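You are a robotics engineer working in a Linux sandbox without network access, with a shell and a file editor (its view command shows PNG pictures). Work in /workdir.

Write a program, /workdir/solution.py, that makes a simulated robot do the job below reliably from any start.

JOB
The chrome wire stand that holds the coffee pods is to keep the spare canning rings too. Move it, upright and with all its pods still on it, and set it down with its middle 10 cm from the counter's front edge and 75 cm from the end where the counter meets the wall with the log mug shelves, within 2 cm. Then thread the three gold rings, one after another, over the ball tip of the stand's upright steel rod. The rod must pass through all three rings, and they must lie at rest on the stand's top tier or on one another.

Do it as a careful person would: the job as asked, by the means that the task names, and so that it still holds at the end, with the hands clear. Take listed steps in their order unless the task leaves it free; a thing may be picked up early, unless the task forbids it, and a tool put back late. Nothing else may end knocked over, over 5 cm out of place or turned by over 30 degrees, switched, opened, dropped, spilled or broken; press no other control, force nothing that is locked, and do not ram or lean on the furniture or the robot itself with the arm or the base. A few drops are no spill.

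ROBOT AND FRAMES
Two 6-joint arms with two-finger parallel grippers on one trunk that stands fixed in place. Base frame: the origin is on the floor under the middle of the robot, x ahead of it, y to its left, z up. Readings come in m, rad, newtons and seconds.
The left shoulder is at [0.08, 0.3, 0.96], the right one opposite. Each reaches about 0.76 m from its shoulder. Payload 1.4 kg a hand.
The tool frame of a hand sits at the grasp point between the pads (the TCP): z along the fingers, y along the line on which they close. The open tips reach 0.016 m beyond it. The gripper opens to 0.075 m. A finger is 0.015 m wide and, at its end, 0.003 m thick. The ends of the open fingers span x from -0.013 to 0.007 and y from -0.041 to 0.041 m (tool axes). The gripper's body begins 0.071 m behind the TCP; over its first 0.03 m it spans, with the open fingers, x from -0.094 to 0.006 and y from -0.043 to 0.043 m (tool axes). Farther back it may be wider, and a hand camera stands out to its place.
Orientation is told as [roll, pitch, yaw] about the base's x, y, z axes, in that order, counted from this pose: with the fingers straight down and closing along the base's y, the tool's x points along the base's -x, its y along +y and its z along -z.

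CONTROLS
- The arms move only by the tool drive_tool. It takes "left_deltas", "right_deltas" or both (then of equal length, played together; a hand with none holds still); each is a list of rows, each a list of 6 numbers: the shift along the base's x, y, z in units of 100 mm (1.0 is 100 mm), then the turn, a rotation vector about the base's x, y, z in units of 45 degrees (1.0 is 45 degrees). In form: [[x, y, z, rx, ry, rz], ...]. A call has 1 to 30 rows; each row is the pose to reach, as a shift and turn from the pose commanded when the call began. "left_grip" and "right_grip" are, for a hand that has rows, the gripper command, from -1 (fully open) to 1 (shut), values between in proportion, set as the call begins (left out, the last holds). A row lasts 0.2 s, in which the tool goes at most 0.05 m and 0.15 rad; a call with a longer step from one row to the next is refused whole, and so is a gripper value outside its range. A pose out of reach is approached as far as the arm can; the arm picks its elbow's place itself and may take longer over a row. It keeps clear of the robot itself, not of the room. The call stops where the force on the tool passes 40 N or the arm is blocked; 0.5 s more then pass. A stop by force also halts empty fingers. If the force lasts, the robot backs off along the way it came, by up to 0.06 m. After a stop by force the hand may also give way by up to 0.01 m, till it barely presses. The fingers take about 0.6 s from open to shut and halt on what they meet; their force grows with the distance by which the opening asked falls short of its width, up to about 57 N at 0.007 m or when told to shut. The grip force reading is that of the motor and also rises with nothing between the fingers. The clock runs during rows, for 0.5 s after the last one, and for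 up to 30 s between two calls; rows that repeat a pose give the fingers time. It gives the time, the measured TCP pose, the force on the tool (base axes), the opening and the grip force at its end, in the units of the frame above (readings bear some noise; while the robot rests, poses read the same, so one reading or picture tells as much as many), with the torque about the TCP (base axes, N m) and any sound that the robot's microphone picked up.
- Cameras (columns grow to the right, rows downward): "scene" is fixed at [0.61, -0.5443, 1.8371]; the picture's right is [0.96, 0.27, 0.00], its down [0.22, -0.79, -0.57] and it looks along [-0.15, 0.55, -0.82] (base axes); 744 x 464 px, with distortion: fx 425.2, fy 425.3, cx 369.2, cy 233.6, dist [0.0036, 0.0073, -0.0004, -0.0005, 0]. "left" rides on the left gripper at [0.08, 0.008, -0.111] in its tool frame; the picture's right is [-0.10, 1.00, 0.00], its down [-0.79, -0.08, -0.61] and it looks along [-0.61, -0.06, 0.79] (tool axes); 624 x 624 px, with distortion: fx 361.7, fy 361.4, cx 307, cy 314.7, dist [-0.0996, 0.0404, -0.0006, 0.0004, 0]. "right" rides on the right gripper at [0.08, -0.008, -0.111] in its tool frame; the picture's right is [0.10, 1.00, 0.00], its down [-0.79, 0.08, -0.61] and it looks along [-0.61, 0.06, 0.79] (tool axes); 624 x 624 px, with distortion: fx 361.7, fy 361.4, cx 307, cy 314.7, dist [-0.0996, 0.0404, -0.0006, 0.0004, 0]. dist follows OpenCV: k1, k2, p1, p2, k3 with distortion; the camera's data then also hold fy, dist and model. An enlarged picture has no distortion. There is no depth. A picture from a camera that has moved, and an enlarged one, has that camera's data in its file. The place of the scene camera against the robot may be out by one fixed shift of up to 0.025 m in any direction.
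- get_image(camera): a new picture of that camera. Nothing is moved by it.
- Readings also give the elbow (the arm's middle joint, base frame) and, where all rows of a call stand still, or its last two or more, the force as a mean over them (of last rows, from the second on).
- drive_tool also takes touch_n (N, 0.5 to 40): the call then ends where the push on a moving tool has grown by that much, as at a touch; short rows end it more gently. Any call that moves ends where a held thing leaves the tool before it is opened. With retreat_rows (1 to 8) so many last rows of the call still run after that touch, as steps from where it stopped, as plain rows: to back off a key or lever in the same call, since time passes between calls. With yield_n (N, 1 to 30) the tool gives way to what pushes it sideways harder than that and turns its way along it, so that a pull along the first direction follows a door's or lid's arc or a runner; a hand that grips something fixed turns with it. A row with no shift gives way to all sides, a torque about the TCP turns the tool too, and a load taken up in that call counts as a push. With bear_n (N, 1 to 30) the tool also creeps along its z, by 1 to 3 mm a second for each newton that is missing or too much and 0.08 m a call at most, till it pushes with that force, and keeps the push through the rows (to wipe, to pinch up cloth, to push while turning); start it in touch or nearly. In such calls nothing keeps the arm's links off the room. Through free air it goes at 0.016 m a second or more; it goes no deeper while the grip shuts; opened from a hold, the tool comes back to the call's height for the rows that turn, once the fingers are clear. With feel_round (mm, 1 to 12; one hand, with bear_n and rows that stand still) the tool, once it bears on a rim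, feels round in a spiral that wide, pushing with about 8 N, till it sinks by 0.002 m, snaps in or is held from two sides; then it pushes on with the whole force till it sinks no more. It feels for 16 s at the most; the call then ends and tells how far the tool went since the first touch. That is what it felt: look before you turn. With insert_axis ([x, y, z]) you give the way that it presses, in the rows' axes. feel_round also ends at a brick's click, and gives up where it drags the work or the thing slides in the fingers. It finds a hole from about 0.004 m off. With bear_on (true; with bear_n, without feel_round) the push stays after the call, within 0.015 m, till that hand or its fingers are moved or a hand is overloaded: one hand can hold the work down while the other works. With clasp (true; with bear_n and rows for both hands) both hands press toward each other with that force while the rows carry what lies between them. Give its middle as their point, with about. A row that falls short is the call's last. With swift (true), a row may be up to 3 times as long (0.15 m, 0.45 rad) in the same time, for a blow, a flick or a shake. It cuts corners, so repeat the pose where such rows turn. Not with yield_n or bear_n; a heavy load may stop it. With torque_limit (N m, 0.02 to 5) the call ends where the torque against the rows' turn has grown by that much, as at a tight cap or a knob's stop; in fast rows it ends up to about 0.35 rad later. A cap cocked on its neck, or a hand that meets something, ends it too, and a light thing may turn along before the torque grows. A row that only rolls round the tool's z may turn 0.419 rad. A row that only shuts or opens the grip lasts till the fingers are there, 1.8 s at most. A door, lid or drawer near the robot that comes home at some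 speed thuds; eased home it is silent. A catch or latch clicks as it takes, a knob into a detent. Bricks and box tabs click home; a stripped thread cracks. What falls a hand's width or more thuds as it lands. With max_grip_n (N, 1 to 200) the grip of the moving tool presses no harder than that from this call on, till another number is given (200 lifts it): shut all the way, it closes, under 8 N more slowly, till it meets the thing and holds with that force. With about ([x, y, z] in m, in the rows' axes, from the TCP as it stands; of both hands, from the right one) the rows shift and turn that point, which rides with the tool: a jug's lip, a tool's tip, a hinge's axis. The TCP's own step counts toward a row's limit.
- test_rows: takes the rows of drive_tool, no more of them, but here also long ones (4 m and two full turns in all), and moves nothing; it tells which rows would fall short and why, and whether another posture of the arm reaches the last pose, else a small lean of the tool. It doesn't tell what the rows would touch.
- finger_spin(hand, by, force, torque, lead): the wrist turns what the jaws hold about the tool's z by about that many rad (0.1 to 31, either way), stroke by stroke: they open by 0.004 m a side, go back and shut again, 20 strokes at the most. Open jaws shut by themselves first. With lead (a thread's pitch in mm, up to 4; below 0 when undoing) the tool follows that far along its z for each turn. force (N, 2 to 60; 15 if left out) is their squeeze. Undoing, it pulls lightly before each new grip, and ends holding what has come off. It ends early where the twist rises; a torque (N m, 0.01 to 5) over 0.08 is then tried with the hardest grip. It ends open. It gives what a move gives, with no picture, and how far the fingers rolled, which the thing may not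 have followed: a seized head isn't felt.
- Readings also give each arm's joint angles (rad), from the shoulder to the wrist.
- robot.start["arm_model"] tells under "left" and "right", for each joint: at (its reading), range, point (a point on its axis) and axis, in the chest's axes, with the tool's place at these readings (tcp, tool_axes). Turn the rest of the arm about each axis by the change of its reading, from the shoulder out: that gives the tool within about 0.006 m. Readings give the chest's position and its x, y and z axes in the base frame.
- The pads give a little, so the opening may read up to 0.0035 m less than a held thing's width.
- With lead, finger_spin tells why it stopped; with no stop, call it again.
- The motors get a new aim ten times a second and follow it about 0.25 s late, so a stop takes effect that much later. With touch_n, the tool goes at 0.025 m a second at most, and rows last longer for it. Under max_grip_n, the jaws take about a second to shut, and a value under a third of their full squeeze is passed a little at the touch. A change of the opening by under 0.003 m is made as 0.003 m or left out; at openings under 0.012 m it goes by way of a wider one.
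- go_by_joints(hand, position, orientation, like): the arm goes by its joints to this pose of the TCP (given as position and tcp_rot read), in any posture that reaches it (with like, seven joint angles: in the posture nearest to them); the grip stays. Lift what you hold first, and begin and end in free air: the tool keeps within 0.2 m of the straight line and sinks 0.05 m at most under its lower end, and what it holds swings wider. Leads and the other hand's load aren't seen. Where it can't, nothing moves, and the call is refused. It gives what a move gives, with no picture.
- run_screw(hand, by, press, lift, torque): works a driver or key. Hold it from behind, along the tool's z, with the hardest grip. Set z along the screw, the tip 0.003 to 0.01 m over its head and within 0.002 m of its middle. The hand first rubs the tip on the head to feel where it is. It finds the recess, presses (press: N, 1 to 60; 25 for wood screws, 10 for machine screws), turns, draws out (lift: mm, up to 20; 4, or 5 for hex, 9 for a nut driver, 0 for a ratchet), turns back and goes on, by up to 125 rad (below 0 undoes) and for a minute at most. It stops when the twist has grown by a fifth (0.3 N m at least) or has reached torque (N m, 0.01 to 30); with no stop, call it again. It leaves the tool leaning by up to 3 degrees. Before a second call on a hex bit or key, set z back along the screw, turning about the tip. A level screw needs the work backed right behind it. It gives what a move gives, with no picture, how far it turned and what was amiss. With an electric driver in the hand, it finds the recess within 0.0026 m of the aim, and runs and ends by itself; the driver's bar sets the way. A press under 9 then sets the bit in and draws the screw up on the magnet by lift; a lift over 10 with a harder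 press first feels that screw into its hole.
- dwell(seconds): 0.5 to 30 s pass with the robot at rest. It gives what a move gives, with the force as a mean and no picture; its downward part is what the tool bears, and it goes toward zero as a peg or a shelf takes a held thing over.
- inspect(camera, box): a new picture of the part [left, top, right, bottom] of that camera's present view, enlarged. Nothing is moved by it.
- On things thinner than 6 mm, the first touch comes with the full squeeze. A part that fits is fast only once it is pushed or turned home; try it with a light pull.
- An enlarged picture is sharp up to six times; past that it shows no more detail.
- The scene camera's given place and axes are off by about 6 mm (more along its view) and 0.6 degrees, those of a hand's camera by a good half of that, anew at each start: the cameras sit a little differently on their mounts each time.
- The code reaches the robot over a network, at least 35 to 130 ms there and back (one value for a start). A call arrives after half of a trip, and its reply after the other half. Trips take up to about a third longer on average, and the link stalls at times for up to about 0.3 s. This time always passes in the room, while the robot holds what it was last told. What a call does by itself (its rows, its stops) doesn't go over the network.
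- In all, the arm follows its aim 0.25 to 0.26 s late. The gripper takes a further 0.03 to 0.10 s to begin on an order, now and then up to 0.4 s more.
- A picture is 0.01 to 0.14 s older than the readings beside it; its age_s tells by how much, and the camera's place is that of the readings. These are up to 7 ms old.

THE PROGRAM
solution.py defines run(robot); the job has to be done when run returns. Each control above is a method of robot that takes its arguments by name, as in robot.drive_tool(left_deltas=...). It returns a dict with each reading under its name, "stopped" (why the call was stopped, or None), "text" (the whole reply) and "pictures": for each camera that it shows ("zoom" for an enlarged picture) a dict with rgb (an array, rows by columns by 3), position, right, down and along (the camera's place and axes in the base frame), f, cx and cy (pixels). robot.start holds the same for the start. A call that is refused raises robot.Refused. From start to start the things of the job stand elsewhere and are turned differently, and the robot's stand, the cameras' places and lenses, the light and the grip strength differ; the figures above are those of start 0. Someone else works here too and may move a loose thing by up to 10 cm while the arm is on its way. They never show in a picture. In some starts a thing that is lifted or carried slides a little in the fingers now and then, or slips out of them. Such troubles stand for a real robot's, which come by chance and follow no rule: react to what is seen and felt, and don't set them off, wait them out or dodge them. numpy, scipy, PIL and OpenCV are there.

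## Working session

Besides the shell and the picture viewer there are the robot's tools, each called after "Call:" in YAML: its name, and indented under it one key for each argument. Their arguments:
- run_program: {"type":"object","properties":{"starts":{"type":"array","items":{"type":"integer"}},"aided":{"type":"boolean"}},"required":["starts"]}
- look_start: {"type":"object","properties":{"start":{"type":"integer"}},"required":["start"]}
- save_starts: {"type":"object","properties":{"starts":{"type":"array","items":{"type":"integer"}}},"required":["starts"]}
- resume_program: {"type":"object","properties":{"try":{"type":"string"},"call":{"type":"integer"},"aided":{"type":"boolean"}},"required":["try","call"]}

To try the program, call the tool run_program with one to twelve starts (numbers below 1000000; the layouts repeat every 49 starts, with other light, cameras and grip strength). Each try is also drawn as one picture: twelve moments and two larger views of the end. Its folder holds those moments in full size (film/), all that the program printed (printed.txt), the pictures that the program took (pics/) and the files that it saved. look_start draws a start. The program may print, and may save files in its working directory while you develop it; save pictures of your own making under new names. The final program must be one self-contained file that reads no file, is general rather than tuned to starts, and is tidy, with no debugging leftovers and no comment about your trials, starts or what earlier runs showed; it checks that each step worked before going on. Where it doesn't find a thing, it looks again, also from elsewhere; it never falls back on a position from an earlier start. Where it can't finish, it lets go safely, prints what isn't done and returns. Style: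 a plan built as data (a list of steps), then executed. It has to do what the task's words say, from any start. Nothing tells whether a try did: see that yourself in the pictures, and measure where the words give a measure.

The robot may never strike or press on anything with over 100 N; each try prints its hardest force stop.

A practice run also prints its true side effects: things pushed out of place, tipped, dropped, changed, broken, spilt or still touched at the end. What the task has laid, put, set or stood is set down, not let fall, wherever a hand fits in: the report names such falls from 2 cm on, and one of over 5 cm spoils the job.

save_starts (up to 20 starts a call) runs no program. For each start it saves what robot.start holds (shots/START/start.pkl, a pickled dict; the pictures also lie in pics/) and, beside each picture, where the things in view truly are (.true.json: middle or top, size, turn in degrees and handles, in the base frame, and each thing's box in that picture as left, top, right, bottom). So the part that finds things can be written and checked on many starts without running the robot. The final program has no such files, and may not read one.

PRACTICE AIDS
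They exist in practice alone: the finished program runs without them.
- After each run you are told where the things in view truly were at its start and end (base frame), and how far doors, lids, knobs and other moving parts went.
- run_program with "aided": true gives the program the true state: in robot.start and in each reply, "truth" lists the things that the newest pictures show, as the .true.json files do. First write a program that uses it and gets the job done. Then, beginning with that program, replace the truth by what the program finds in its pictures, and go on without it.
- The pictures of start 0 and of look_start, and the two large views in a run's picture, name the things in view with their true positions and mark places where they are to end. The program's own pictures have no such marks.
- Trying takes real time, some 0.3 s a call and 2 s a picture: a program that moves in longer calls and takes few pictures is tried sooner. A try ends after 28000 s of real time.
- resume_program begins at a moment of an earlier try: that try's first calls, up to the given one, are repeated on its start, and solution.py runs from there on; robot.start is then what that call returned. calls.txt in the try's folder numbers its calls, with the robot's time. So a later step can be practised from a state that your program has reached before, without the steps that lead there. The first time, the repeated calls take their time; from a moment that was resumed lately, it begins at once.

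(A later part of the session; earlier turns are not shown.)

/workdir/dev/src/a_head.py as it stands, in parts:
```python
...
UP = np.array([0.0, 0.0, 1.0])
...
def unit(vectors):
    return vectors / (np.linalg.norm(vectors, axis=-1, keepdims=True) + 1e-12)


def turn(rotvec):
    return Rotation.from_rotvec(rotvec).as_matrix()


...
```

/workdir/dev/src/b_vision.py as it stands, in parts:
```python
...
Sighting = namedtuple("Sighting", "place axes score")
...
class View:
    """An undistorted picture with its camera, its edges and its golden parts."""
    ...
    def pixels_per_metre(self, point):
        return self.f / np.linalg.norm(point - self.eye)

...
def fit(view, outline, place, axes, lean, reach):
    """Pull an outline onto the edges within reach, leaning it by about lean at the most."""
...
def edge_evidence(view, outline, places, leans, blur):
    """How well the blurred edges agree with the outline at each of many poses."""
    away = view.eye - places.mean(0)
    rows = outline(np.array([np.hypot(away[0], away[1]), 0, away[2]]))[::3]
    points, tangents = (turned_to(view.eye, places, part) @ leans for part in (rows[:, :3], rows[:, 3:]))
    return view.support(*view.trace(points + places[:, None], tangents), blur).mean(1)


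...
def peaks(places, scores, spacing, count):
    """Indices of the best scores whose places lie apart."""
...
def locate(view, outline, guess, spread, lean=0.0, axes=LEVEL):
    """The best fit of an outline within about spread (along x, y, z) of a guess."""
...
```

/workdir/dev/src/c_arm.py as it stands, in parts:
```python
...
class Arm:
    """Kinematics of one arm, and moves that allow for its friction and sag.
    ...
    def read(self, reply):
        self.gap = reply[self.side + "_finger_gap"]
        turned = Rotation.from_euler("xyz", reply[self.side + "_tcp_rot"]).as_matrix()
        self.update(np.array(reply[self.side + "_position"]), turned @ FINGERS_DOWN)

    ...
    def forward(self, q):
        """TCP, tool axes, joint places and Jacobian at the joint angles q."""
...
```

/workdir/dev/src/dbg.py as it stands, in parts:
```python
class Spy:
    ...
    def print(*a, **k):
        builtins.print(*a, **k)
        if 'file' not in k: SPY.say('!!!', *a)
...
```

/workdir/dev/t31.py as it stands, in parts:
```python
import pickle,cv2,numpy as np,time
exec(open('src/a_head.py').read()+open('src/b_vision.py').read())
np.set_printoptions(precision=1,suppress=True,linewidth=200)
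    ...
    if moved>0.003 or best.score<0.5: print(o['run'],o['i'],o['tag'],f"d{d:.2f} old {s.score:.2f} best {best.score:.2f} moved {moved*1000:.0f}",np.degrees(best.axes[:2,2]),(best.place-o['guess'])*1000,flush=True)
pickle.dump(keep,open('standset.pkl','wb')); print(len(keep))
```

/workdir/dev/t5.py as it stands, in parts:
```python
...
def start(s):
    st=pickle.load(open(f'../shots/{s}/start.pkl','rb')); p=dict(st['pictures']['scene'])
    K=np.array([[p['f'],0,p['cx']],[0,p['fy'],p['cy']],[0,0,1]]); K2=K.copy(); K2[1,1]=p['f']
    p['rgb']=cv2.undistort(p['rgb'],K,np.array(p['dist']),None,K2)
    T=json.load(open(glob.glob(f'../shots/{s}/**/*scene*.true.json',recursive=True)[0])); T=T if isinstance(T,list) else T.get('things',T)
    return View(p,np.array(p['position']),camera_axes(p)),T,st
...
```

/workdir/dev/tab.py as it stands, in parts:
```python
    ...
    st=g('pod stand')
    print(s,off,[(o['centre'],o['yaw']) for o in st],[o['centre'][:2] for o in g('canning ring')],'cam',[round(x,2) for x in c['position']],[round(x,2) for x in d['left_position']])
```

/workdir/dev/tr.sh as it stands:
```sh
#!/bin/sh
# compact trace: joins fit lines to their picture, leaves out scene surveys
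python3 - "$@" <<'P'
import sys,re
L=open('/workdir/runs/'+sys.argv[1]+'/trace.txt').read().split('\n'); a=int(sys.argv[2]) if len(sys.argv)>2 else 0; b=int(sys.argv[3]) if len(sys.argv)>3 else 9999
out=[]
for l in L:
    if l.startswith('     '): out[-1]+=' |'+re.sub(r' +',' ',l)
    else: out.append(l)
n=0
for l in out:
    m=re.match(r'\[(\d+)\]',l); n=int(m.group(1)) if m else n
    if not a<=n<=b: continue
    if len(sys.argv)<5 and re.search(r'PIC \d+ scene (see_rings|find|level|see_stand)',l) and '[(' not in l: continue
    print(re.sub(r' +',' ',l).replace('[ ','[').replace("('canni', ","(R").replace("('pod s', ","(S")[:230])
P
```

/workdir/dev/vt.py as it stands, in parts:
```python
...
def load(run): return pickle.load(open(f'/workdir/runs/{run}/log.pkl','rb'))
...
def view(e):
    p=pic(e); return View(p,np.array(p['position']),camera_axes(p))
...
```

```bash
cd /workdir/dev; cat > t32.py <<'E'
import pickle,cv2,numpy as np,time,sys
exec(open('src/a_head.py').read()+open('src/b_vision.py').read())
np.set_printoptions(precision=1,suppress=True,linewidth=200)
S=[o for o in pickle.load(open('standset.pkl','rb')) if not o['run'].startswith('010') and np.linalg.norm(o['pose'][0]-o['best'][0]-0.125*UP)>0.24][::2]
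def V(o):
    p=dict(o['pic']); p['rgb']=cv2.imdecode(p['rgb'],1)[:,:,::-1]; return View(p,*o['pose'])
def locate2(view, outline, guess, spread, lean, axes, mid=0.125, N=3000, rounds=3, blur0=0.15, keep=60, nfit=6):
    rng=np.random.default_rng(0)
    draws=rng.uniform(-1,1,(2*N,5))
    for r in range(rounds):
        leans = turn(np.c_[lean * draws[:, 3:], np.zeros(len(draws))]) @ axes
        places = guess + spread*draws[:,:3] + mid*(axes[:,2]-leans[:,:,2])
        reach=max(0.002,blur0*np.max(spread)*0.5**r)
        scores=edge_evidence(view,outline,places,leans.transpose(0,2,1),reach*view.pixels_per_metre(guess))
        if r<rounds-1:
            best=draws[np.argsort(-scores)[:keep]]
            draws=best.repeat(N//keep,0)+rng.normal(0,0.25*0.5**r,(N//keep*keep,5))
    starts=[(places[i],leans[i]) for i in peaks(places,scores,3*reach,nfit)]
    fits=[fit(view,outline,*st,lean,1.3*reach) for st in [(guess,axes),*starts]]
    return max(fits,key=lambda s:s.score)
variants={
 'old':lambda v,g,a:locate(v,stand_outline,g,np.array([.03,.03,.02]),0.06,a),
 'old12':lambda v,g,a:locate(v,stand_outline,g,np.array([.04,.04,.035]),0.12,a),
 'ce':lambda v,g,a:locate2(v,stand_outline,g,np.array([.04,.04,.035]),0.12,a),
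 'ce_b1':lambda v,g,a:locate2(v,stand_outline,g,np.array([.04,.04,.035]),0.12,a,blur0=0.1),
 'ce_mid0':lambda v,g,a:locate2(v,stand_outline,g,np.array([.04,.04,.035]),0.12,a,mid=0),
}
sel=sys.argv[1:]
rng=np.random.default_rng(1); res={k:[] for k in sel}; T={k:0 for k in sel}
for o in S:
    v=V(o); b=Sighting(*o['best']); tcp=np.array(o['state'][o['cam']+'_position'])
    for rep in range(2):
        R=turn(unit(rng.normal(size=3))*np.radians(rng.uniform(3,7)))
        g=tcp+R@(b.place-tcp)+rng.uniform(-.012,.012,3); a=R@b.axes
        for k in sel:
            t=time.process_time(); s=variants[k](v,g,a); T[k]+=time.process_time()-t
            e=np.linalg.norm(s.place+.2*s.axes[:,2]-b.place-.2*b.axes[:,2]); res[k].append((e,np.degrees(np.linalg.norm(np.cross(s.axes[:,2],b.axes[:,2]))),s.score,b.score))
for k in sel:
    r=np.array(res[k]); bad=(r[:,0]>0.006)|(r[:,1]>2)
    print(k,len(r),'bad',bad.sum(),'bad accepted',(bad&(r[:,2]>.34)).sum(),'bad scores',np.sort(r[bad,2])[-6:].round(2).tolist(),'good err mm',(r[~bad,0].mean()*1000).round(1),'deg',r[~bad,1].mean().round(2),'min good',r[~bad,2].min().round(2),'t',round(T[k]/len(r),2))
E
(OMP_NUM_THREADS=1 python3 t32.py old old12 ce_b1 > o1.txt &  OMP_NUM_THREADS=1 python3 t32.py ce ce_mid0 > o2.txt; wait); cat o1.txt o2.txt
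```

```text
old 128 bad 2 bad accepted 2 bad scores [0.43, 0.47] good err mm 0.2 deg 0.06 min good 0.56 t 0.29
old12 128 bad 0 bad accepted 0 bad scores [] good err mm 0.2 deg 0.06 min good 0.56 t 0.29
ce_b1 128 bad 0 bad accepted 0 bad scores [] good err mm 0.2 deg 0.07 min good 0.56 t 0.35
ce 128 bad 0 bad accepted 0 bad scores [] good err mm 0.1 deg 0.05 min good 0.56 t 0.37
ce_mid0 128 bad 0 bad accepted 0 bad scores [] good err mm 0.1 deg 0.05 min good 0.56 t 0.37
```

```bash
cd /workdir/dev; sed -i 's/\]\[::2\]/]/; s/range(2):/range(4):/; s/rng.uniform(3,7)/rng.uniform(4,8)/; s/uniform(-.012,.012,3)/uniform(-.018,.018,3)/' t32.py; (OMP_NUM_THREADS=1 python3 t32.py old old12 > o1.txt &  OMP_NUM_THREADS=1 python3 t32.py ce ce_mid0 > o2.txt; wait); cat o1.txt o2.txt
python3 - <<'E'
import pickle,numpy as np,glob
exec(open('/workdir/dev/src/a_head.py').read()+open('/workdir/dev/src/b_vision.py').read()+open('/workdir/dev/src/c_arm.py').read())
np.set_printoptions(precision=3,suppress=True,linewidth=200)
for run in ('022_start22','022_start3','022_start33','016_start9','013_start14'):
    L=pickle.load(open(f'/workdir/runs/{run}/log.pkl','rb'))
    class R: start=dict(L[0]['state'],pictures={c:dict(p,rgb=np.zeros((624,624,3))) for c,p in L[0]['pics'].items()})
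    a=Arm(R,'right'); print(run,R.start['arm_model']['right']['range'][3], a.limits[:,2])
    rows=[]
    for e in L[1:]:
        s=e['state']; q=np.array(s['right_joint angles'])[[0,1,3,4,5,6]]; a.q=q; a.read(s)
        if min(q[2],a.q[2])<0.75: rows.append((q[2],a.q[2],np.linalg.norm(a.forward(q)[0]-a.tcp)*1000))
    print(np.unique(np.round(rows,3),axis=0).T)
E
```

```text
old 512 bad 24 bad accepted 20 bad scores [0.52, 0.53, 0.61, 0.61, 0.63, 0.64] good err mm 0.2 deg 0.06 min good 0.45 t 0.27
old12 512 bad 4 bad accepted 4 bad scores [0.6, 0.63, 0.63, 0.64] good err mm 0.2 deg 0.06 min good 0.53 t 0.27
ce 512 bad 6 bad accepted 6 bad scores [0.45, 0.47, 0.48, 0.63, 0.63, 0.63] good err mm 0.1 deg 0.05 min good 0.53 t 0.34
ce_mid0 512 bad 4 bad accepted 4 bad scores [0.47, 0.48, 0.63, 0.64] good err mm 0.1 deg 0.05 min good 0.53 t 0.34
022_start22 [0.03491, 3.05433] [0.55  3.004]
[[0.426 0.517 0.52  0.538 0.548 0.552 0.56  0.571 0.578 0.581 0.588 0.599 0.705]
 [0.421 0.525 0.514 0.537 0.549 0.553 0.562 0.566 0.574 0.576 0.588 0.605 0.708]
 [0.187 0.638 0.435 0.444 0.934 0.633 0.751 0.687 0.203 0.738 0.515 0.984 0.37 ]]
022_start3 [0.03491, 3.05433] [0.55  3.004]
[[0.532 0.548 0.55  0.557 0.557 0.564 0.567 0.576 0.581 0.583 0.588 0.59  0.635 0.698 0.726 0.747]
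 [0.531 0.551 0.552 0.546 0.559 0.561 0.573 0.581 0.589 0.585 0.592 0.593 0.634 0.704 0.726 0.748]
 [0.428 0.826 0.781 0.614 0.756 0.237 0.772 1.03  0.576 0.509 0.548 0.469 0.349 0.592 0.802 1.15 ]]
022_start33 [0.03491, 3.05433] [0.55  3.004]
[[0.531 0.538 0.55  0.552 0.562 0.562 0.565 0.565 0.567 0.572 0.574 0.574 0.576]
 [0.537 0.534 0.55  0.557 0.554 0.561 0.565 0.567 0.567 0.575 0.582 0.583 0.572]
 [0.481 0.349 0.484 0.23  0.343 0.88  0.533 0.938 0.573 0.559 0.906 0.69  0.565]]
016_start9 [0.03491, 3.05433] [0.55  3.004]
[[0.545 0.553 0.569 0.579 0.583 0.592 0.609 0.616 0.644]
 [0.537 0.538 0.56  0.578 0.581 0.587 0.612 0.61  0.64 ]
 [0.463 0.651 0.131 0.773 0.635 0.867 0.434 1.037 0.597]]
013_start14 [0.03491, 3.05433] [0.55  3.004]
[[0.311 0.323 0.374 0.394 0.438 0.438 0.445 0.496 0.665 0.726]
 [0.335 0.342 0.378 0.396 0.432 0.433 0.443 0.495 0.661 0.727]
 [0.527 0.659 0.413 0.291 0.311 0.41  0.426 0.835 0.476 0.278]]
```

```bash
cd /workdir; grep -h "lay_ring" runs/022_start*/trace.txt | cut -c1-110 | head -60; grep -h "out of reach" runs/0[12]*/trace.txt | cut -c1-250
```

```text
[92] t=144.8 lay_ring r n=13 [ 582 -111 1107] t49 y20 g5.0 F[5 1 7] m15/2  
[93] t=146.7 lay_ring r n=3 [ 583 -109 1106] t50 y20 g20.0 F[5 2 4] m14/3  
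[94] t=149.5 lay_ring r n=11 [ 536 -125 1141] t49 y20 g20.0 F[6 2 5] m7/1  
[127] t=197.4 lay_ring r n=8 [ 590 -109 1120] t53 y19 g4.8 F[6 3 5] m2/0  
[128] t=198.8 lay_ring r n=3 [ 590 -108 1119] t53 y20 g19.8 F[2 0 1] m2/0  
[129] t=201.9 lay_ring r n=12 [ 543 -124 1155] t53 y20 g19.8 F[6 1 4] m7/1  
[164] t=255.1 lay_ring r n=15 [ 612 -175 1136] t56 y12 g4.3 F[4 1 6] m17/3  
[165] t=257.0 lay_ring r n=3 [ 613 -174 1138] t56 y12 g20.3 F[0 1 1] m19/3  
[166] t=258.1 lay_ring r n=11 [ 614 -174 1145] t57 y12 g20.3 F[ 0  0 -1] m64/0  ['right hand out of reach, app
[81] t=127.1 lay_ring r n=13 [ 598 -188 1097] t47 y11 g4.6 F[-8 -2 -3] m9/1  
[82] t=128.9 lay_ring r n=3 [ 599 -189 1097] t47 y11 g20.6 F[2 1 1] m9/2  
[83] t=131.9 lay_ring r n=11 [ 551 -199 1136] t47 y11 g20.6 F[11  1  7] m5/1  
[113] t=183.8 lay_ring r n=7 [ 592 -121 1112] t51 y20 g5.3 F[2 0 2] m3/0  
[114] t=185.2 lay_ring r n=3 [ 590 -118 1111] t51 y20 g20.3 F[5 2 4] m3/1  
[115] t=188.3 lay_ring r n=12 [ 543 -134 1148] t51 y20 g20.3 F[5 3 3] m6/1  
[137] t=222.6 lay_ring l n=8 [589  76 931] t46 y-23 g5.3 F[-1  1  2] m11/1  
[138] t=224.0 lay_ring l n=3 [589  76 930] t46 y-23 g20.3 F[-2  1  4] m10/1  
[139] t=226.7 lay_ring l n=10 [543  95 967] t45 y-23 g20.3 F[ 5 -2  1] m6/1  
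[168] t=269.4 lay_ring r n=14 [ 594 -123 1125] t53 y19 g6.3 F[1 1 2] m9/2  
[169] t=270.9 lay_ring r n=3 [ 592 -121 1124] t53 y20 g19.9 F[-3  0 -2] m9/2  
[170] t=273.9 lay_ring r n=12 [ 546 -136 1161] t53 y20 g20.3 F[4 3 4] m7/1  
[228] t=340.1 lay_ring r n=7 [ 587 -170 1108] t50 y16 g5.9 F[6 1 5] m1/0  
[229] t=341.5 lay_ring r n=3 [ 586 -168 1105] t50 y16 g19.9 F[5 2 4] m4/1  
[230] t=344.9 lay_ring r n=14 [ 538 -180 1141] t49 y16 g19.9 F[7 2 4] m8/1  
[264] t=397.0 lay_ring r n=8 [ 602 -239 1124] t50 y8 g6.2 F[6 0 6] m7/1  
[265] t=398.4 lay_ring r n=3 [ 602 -240 1122] t50 y7 g20.2 F[-6 -1 -4] m5/1  
[266] t=401.3 lay_ring r n=11 [ 552 -246 1159] t50 y7 g20.2 F[6 1 5] m6/1  
[304] t=459.4 lay_ring r n=10 [ 586 -172 1140] t52 y16 g4.2 F[4 1 6] m7/1  
[305] t=460.8 lay_ring r n=3 [ 586 -172 1140] t52 y16 g20.2 F[1 0 1] m7/1  
[306] t=463.5 lay_ring r n=10 [ 534 -185 1175] t51 y16 g20.2 F[6 2 6] m5/1  
[82] t=132.5 lay_ring r n=9 [ 588 -107 1102] t48 y20 g19.7 F[5 2 2]  ["right hand out of reach, approached as far as the arm can: row 1 (row 1: the arm can't take that pose from this posture; short by 0.006 m and 0.017 rad)"]
[164] t=246.5 thread r n=30 [ 657 -377 1180] t68 y-6 g4.2 F[ 2  1 -3]  ['right hand out of reach, approached as far as the arm can: row 26 (row 26: the arm is stretched; short by 0.022 m and 0.052 rad)']
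[168] t=260.4 lay_ring r n=11 [ 639 -377 1075] t49 y-4 g20.2 F[-6  1 -7]  ['right hand out of reach, approached as far as the arm can: row 9 (row 9: joint 3 at its end (1 is at the shoulder); short by 0.01 m and 0.0 rad)']
[190] t=287.5 take_stand r n=18 [ 636 -378 1089] t51 y-4 g74.8 F[ 7 -1  8]  ['right hand out of reach, approached as far as the arm can: row 1 (row 1: joint 3 at its end (1 is at the shoulder); short by 0.029 m and 0.017 rad)']
[191] t=288.6 withdraw r n=18 [ 635 -378 1085] t50 y-4 g74.8 F[2 0 2]  ['right hand out of reach, approached as far as the arm can: row 2 (row 2: joint 3 at its end (1 is at the shoulder); short by 0.028 m and 0.017 rad)']
[213] t=317.8 take_ring r n=29 [ 632 -378 1082] t49 y-4 g39.8 F[ 6 -1  7]  ['right hand out of reach, approached as far as the arm can: row 1 (row 1: joint 3 at its end (1 is at the shoulder); short by 0.027 m and 0.017 rad)']
[214] t=318.9 withdraw r n=17 [ 630 -378 1088] t49 y-4 g39.8 F[3 0 5]  ['right hand out of reach, approached as far as the arm can: row 2 (row 2: joint 3 at its end (1 is at the shoulder); short by 0.027 m and 0.017 rad)']
[236] t=347.4 take_ring r n=29 [ 628 -378 1075] t47 y-3 g39.8 F[-6  1 -8]  ['right hand out of reach, approached as far as the arm can: row 1 (row 1: joint 3 at its end (1 is at the shoulder); short by 0.026 m and 0.017 rad)']
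[237] t=348.5 withdraw r n=17 [ 626 -378 1090] t49 y-3 g39.8 F[ 6 -1  7]  ['right hand out of reach, approached as far as the arm can: row 2 (row 2: joint 3 at its end (1 is at the shoulder); short by 0.025 m and 0.017 rad)']
[260] t=375.8 take_ring r n=29 [ 625 -377 1087] t48 y-3 g39.8 F[4 0 5]  ['right hand out of reach, approached as far as the arm can: row 1 (row 1: joint 3 at its end (1 is at the shoulder); short by 0.026 m and 0.017 rad)']
[261] t=376.9 withdraw r n=17 [ 623 -378 1075] t46 y-3 g39.8 F[-6  0 -7]  ['right hand out of reach, approached as far as the arm can: row 2 (row 2: joint 3 at its end (1 is at the shoulder); short by 0.028 m and 0.017 rad)']
[283] t=402.1 take_stand r n=18 [ 620 -377 1082] t46 y-3 g74.8 F[-6  1 -7]  ['right hand out of reach, approached as far as the arm can: row 1 (row 1: joint 3 at its end (1 is at the shoulder); short by 0.029 m and 0.035 rad)']
[284] t=403.5 withdraw r n=17 [ 619 -377 1090] t47 y-3 g74.8 F[ 6 -2  7]  ['right hand out of reach, approached as far as the arm can: row 2 (row 2: joint 3 at its end (1 is at the shoulder); short by 0.028 m and 0.017 rad)']
[307] t=427.3 take_stand r n=18 [ 617 -376 1086] t47 y-3 g74.8 F[-5  1 -8]  ['right hand out of reach, approached as far as the arm can: row 1 (row 1: joint 3 at its end (1 is at the shoulder); short by 0.025 m and 0.017 rad)']
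[308] t=428.4 withdraw r n=17 [ 616 -376 1093] t47 y-3 g74.8 F[ 4 -1  4]  ['right hand out of reach, approached as far as the arm can: row 2 (row 2: joint 3 at its end (1 is at the shoulder); short by 0.028 m and 0.017 rad)']
[330] t=454.0 take_stand r n=17 [ 614 -374 1087] t46 y-3 g74.8 F[ -6   0 -10]  ['right hand out of reach, approached as far as the arm can: row 1 (row 1: joint 3 at its end (1 is at the shoulder); short by 0.028 m and 0.017 rad)']
[331] t=455.1 withdraw r n=17 [ 612 -375 1092] t47 y-3 g74.8 F[ 5 -1  4]  ['right hand out of reach, approached as far as the arm can: row 2 (row 2: joint 3 at its end (1 is at the shoulder); short by 0.028 m and 0.017 rad)']
[352] t=482.6 take_stand r n=17 [ 610 -375 1094] t46 y-3 g74.8 F[3 0 1]  ['right hand out of reach, approached as far as the arm can: row 1 (row 1: joint 3 at its end (1 is at the shoulder); short by 0.026 m and 0.017 rad)']
[353] t=483.7 withdraw r n=17 [ 609 -374 1093] t46 y-3 g74.8 F[ 3 -1  4]  ['right hand out of reach, approached as far as the arm can: row 2 (row 2: joint 3 at its end (1 is at the shoulder); short by 0.028 m and 0.017 rad)']
[375] t=514.6 take_ring r n=28 [ 606 -373 1100] t47 y-3 g39.8 F[ 4 -1  5]  ['right hand out of reach, approached as far as the arm can: row 1 (row 1: joint 3 at its end (1 is at the shoulder); short by 0.029 m and 0.017 rad)']
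[376] t=515.7 withdraw r n=17 [ 606 -374 1095] t46 y-3 g39.8 F[-4  1 -5]  ['right hand out of reach, approached as far as the arm can: row 2 (row 2: joint 3 at its end (1 is at the shoulder); short by 0.027 m and 0.017 rad)']
[397] t=543.6 take_stand r n=17 [ 602 -373 1094] t45 y-3 g74.8 F[-1  0 -1]  ['right hand out of reach, approached as far as the arm can: row 1 (row 1: joint 3 at its end (1 is at the shoulder); short by 0.028 m and 0.035 rad)']
[398] t=544.7 withdraw r n=17 [ 600 -373 1103] t46 y-3 g74.8 F[4 0 5]  ['right hand out of reach, approached as far as the arm can: row 2 (row 2: joint 3 at its end (1 is at the shoulder); short by 0.026 m and 0.017 rad)']
[421] t=571.7 take_stand r n=17 [ 599 -372 1088] t43 y-3 g74.8 F[-4  0 -6]  ['right hand out of reach, approached as far as the arm can: row 1 (row 1: joint 3 at its end (1 is at the shoulder); short by 0.028 m and 0.017 rad)']
[422] t=572.8 withdraw r n=17 [ 598 -373 1095] t44 y-3 g74.8 F[-1  1 -2]  ['right hand out of reach, approached as far as the arm can: row 2 (row 2: joint 3 at its end (1 is at the shoulder); short by 0.027 m and 0.017 rad)']
[166] t=258.1 lay_ring r n=11 [ 614 -174 1145] t57 y12 g20.3 F[ 0  0 -1] m64/0  ['right hand out of reach, approached as far as the arm can: row 2 (row 2: joint 3 at its end (1 is at the shoulder); short by 0.004 m and 0.017 rad)']
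```

```bash
cd /workdir/dev; cat > t33.py <<'E'
import pickle,cv2,numpy as np,time,sys
exec(open('src/a_head.py').read()+open('src/b_vision.py').read())
np.set_printoptions(precision=1,suppress=True,linewidth=200)
S=[o for o in pickle.load(open('sightset.pkl','rb')) if o['name']=='ring_outline']
def V(o):
    p=dict(o['pic']); p['rgb']=cv2.imdecode(p['rgb'],1)[:,:,::-1]; return View(p,*o['pose'])
variants={
 'old':lambda v,g,a:locate(v,ring_outline,g,np.array([.03,.03,.02]),0.06,a),
 'l12':lambda v,g,a:locate(v,ring_outline,g,np.array([.03,.03,.02]),0.12,a),
 'wide':lambda v,g,a:locate(v,ring_outline,g,np.array([.04,.04,.03]),0.12,a),
 'wide06':lambda v,g,a:locate(v,ring_outline,g,np.array([.04,.04,.03]),0.06,a),
}
sel=sys.argv[1:]
rng=np.random.default_rng(1); res={k:[] for k in sel}
for o in S:
    v=V(o); s=Sighting(*o['res']); b=fit(v,ring_outline,s.place,s.axes,0.1,0.002); tcp=np.array(o['state'][o['cam']+'_position'])
    if b.score<0.6: continue
    for rep in range(2):
        R=turn(unit(rng.normal(size=3))*np.radians(rng.uniform(3,7)))
        g=tcp+R@(b.place-tcp)+rng.uniform(-.02,.02,3); a=R@b.axes
        for k in sel:
            s=variants[k](v,g,a)
            res[k].append((np.linalg.norm(s.place-b.place),np.degrees(np.linalg.norm(np.cross(s.axes[:,2],b.axes[:,2]))),s.score,b.score))
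for k in sel:
    r=np.array(res[k]); bad=(r[:,0]>0.004)|(r[:,1]>3)
    print(k,len(r),'bad',bad.sum(),'bad accepted',(bad&(r[:,2]>.48)).sum(),'bad',np.round(r[bad&(r[:,2]>.48)]*[1000,1,1,1],2).tolist()[:8],'good err mm',(r[~bad,0].mean()*1000).round(1),'deg',r[~bad,1].mean().round(2),'min good',r[~bad,2].min().round(2))
E
(OMP_NUM_THREADS=1 python3 t33.py old l12 > o1.txt &  OMP_NUM_THREADS=1 python3 t33.py wide wide06 > o2.txt; wait); cat o1.txt o2.txt; cd ..; dev/tr.sh 022_start33 53 70 | cut -c1-200
```

```text
old 358 bad 12 bad accepted 0 bad [] good err mm 0.1 deg 0.05 min good 0.68
l12 358 bad 9 bad accepted 3 bad [[11.72, 16.08, 0.58, 0.84], [14.48, 7.05, 0.54, 0.81], [46.92, 8.62, 0.59, 0.78]] good err mm 0.1 deg 0.03 min good 0.68
wide 358 bad 14 bad accepted 3 bad [[49.19, 17.22, 0.61, 0.84], [22.96, 9.63, 0.53, 0.81], [57.59, 9.55, 0.58, 0.79]] good err mm 0.1 deg 0.03 min good 0.68
wide06 358 bad 11 bad accepted 0 bad [] good err mm 0.1 deg 0.05 min good 0.68
[58] t=80.2 take_stand r n=3 [261 -299 930] t16 y-0 g75.0 F[1 0 0] m0/0 
[59] t=83.2 take_stand r n=12 [417 -235 1112] t45 y26 g75.0 F[-2 -1 -2] m5/1 
[60] PIC 36 right sight<take_stand | stand 0.67 [599 -144 934] d[4 7 24] lean[-2.6 -3.2] err[0 2 24]
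[61] t=86.6 take_stand r n=10 [484 -201 1121] t89 y27 g75.0 F[-1 0 1] m4/0 
[62] PIC 37 right sight<take_stand | stand 0.64 [581 -164 914] d[-9 -9 4] lean[-0.2 1.8] err[-12 -7 4]
[63] t=88.7 take_stand r n=3 [527 -179 1128] t88 y27 g75.0 F[-4 -1 -2] m3/1 
[64] PIC 38 right sight<take_stand | stand 0.66 [582 -158 910] d[1 -1 0] lean[0. -0.3] err[-11 -6 0]
[65] t=91.2 take_stand r n=6 [581 -155 1129] t88 y27 g75.0 F[-4 -1 -1] m5/1 
[66] PIC 39 right sight<take_stand | stand 0.60 [583 -160 910] d[1 -1 0] lean[-0.2 -0.3] err[-10 -8 0]
[67] t=93.8 take_stand r n=3 [583 -155 1128] t88 y27 g7.3 F[-3 -1 0] m3/0 
[68] t=96.7 carry_stand r n=9 [580 -157 1135] t83 y27 g7.3 F[-1 0 -2] m93/16 w-0.169 L4.8 STOP row 9 (right hand): the arm was blocked; the commanded pose 
!!! set the stand down at its new place: the right arm was stopped on its way
[70] t=99.4 lower_stand r n=6 [579 -153 1136] t84 y27 g7.3 F[4 0 -3] m49/8 w-0.078 L4.8 
```

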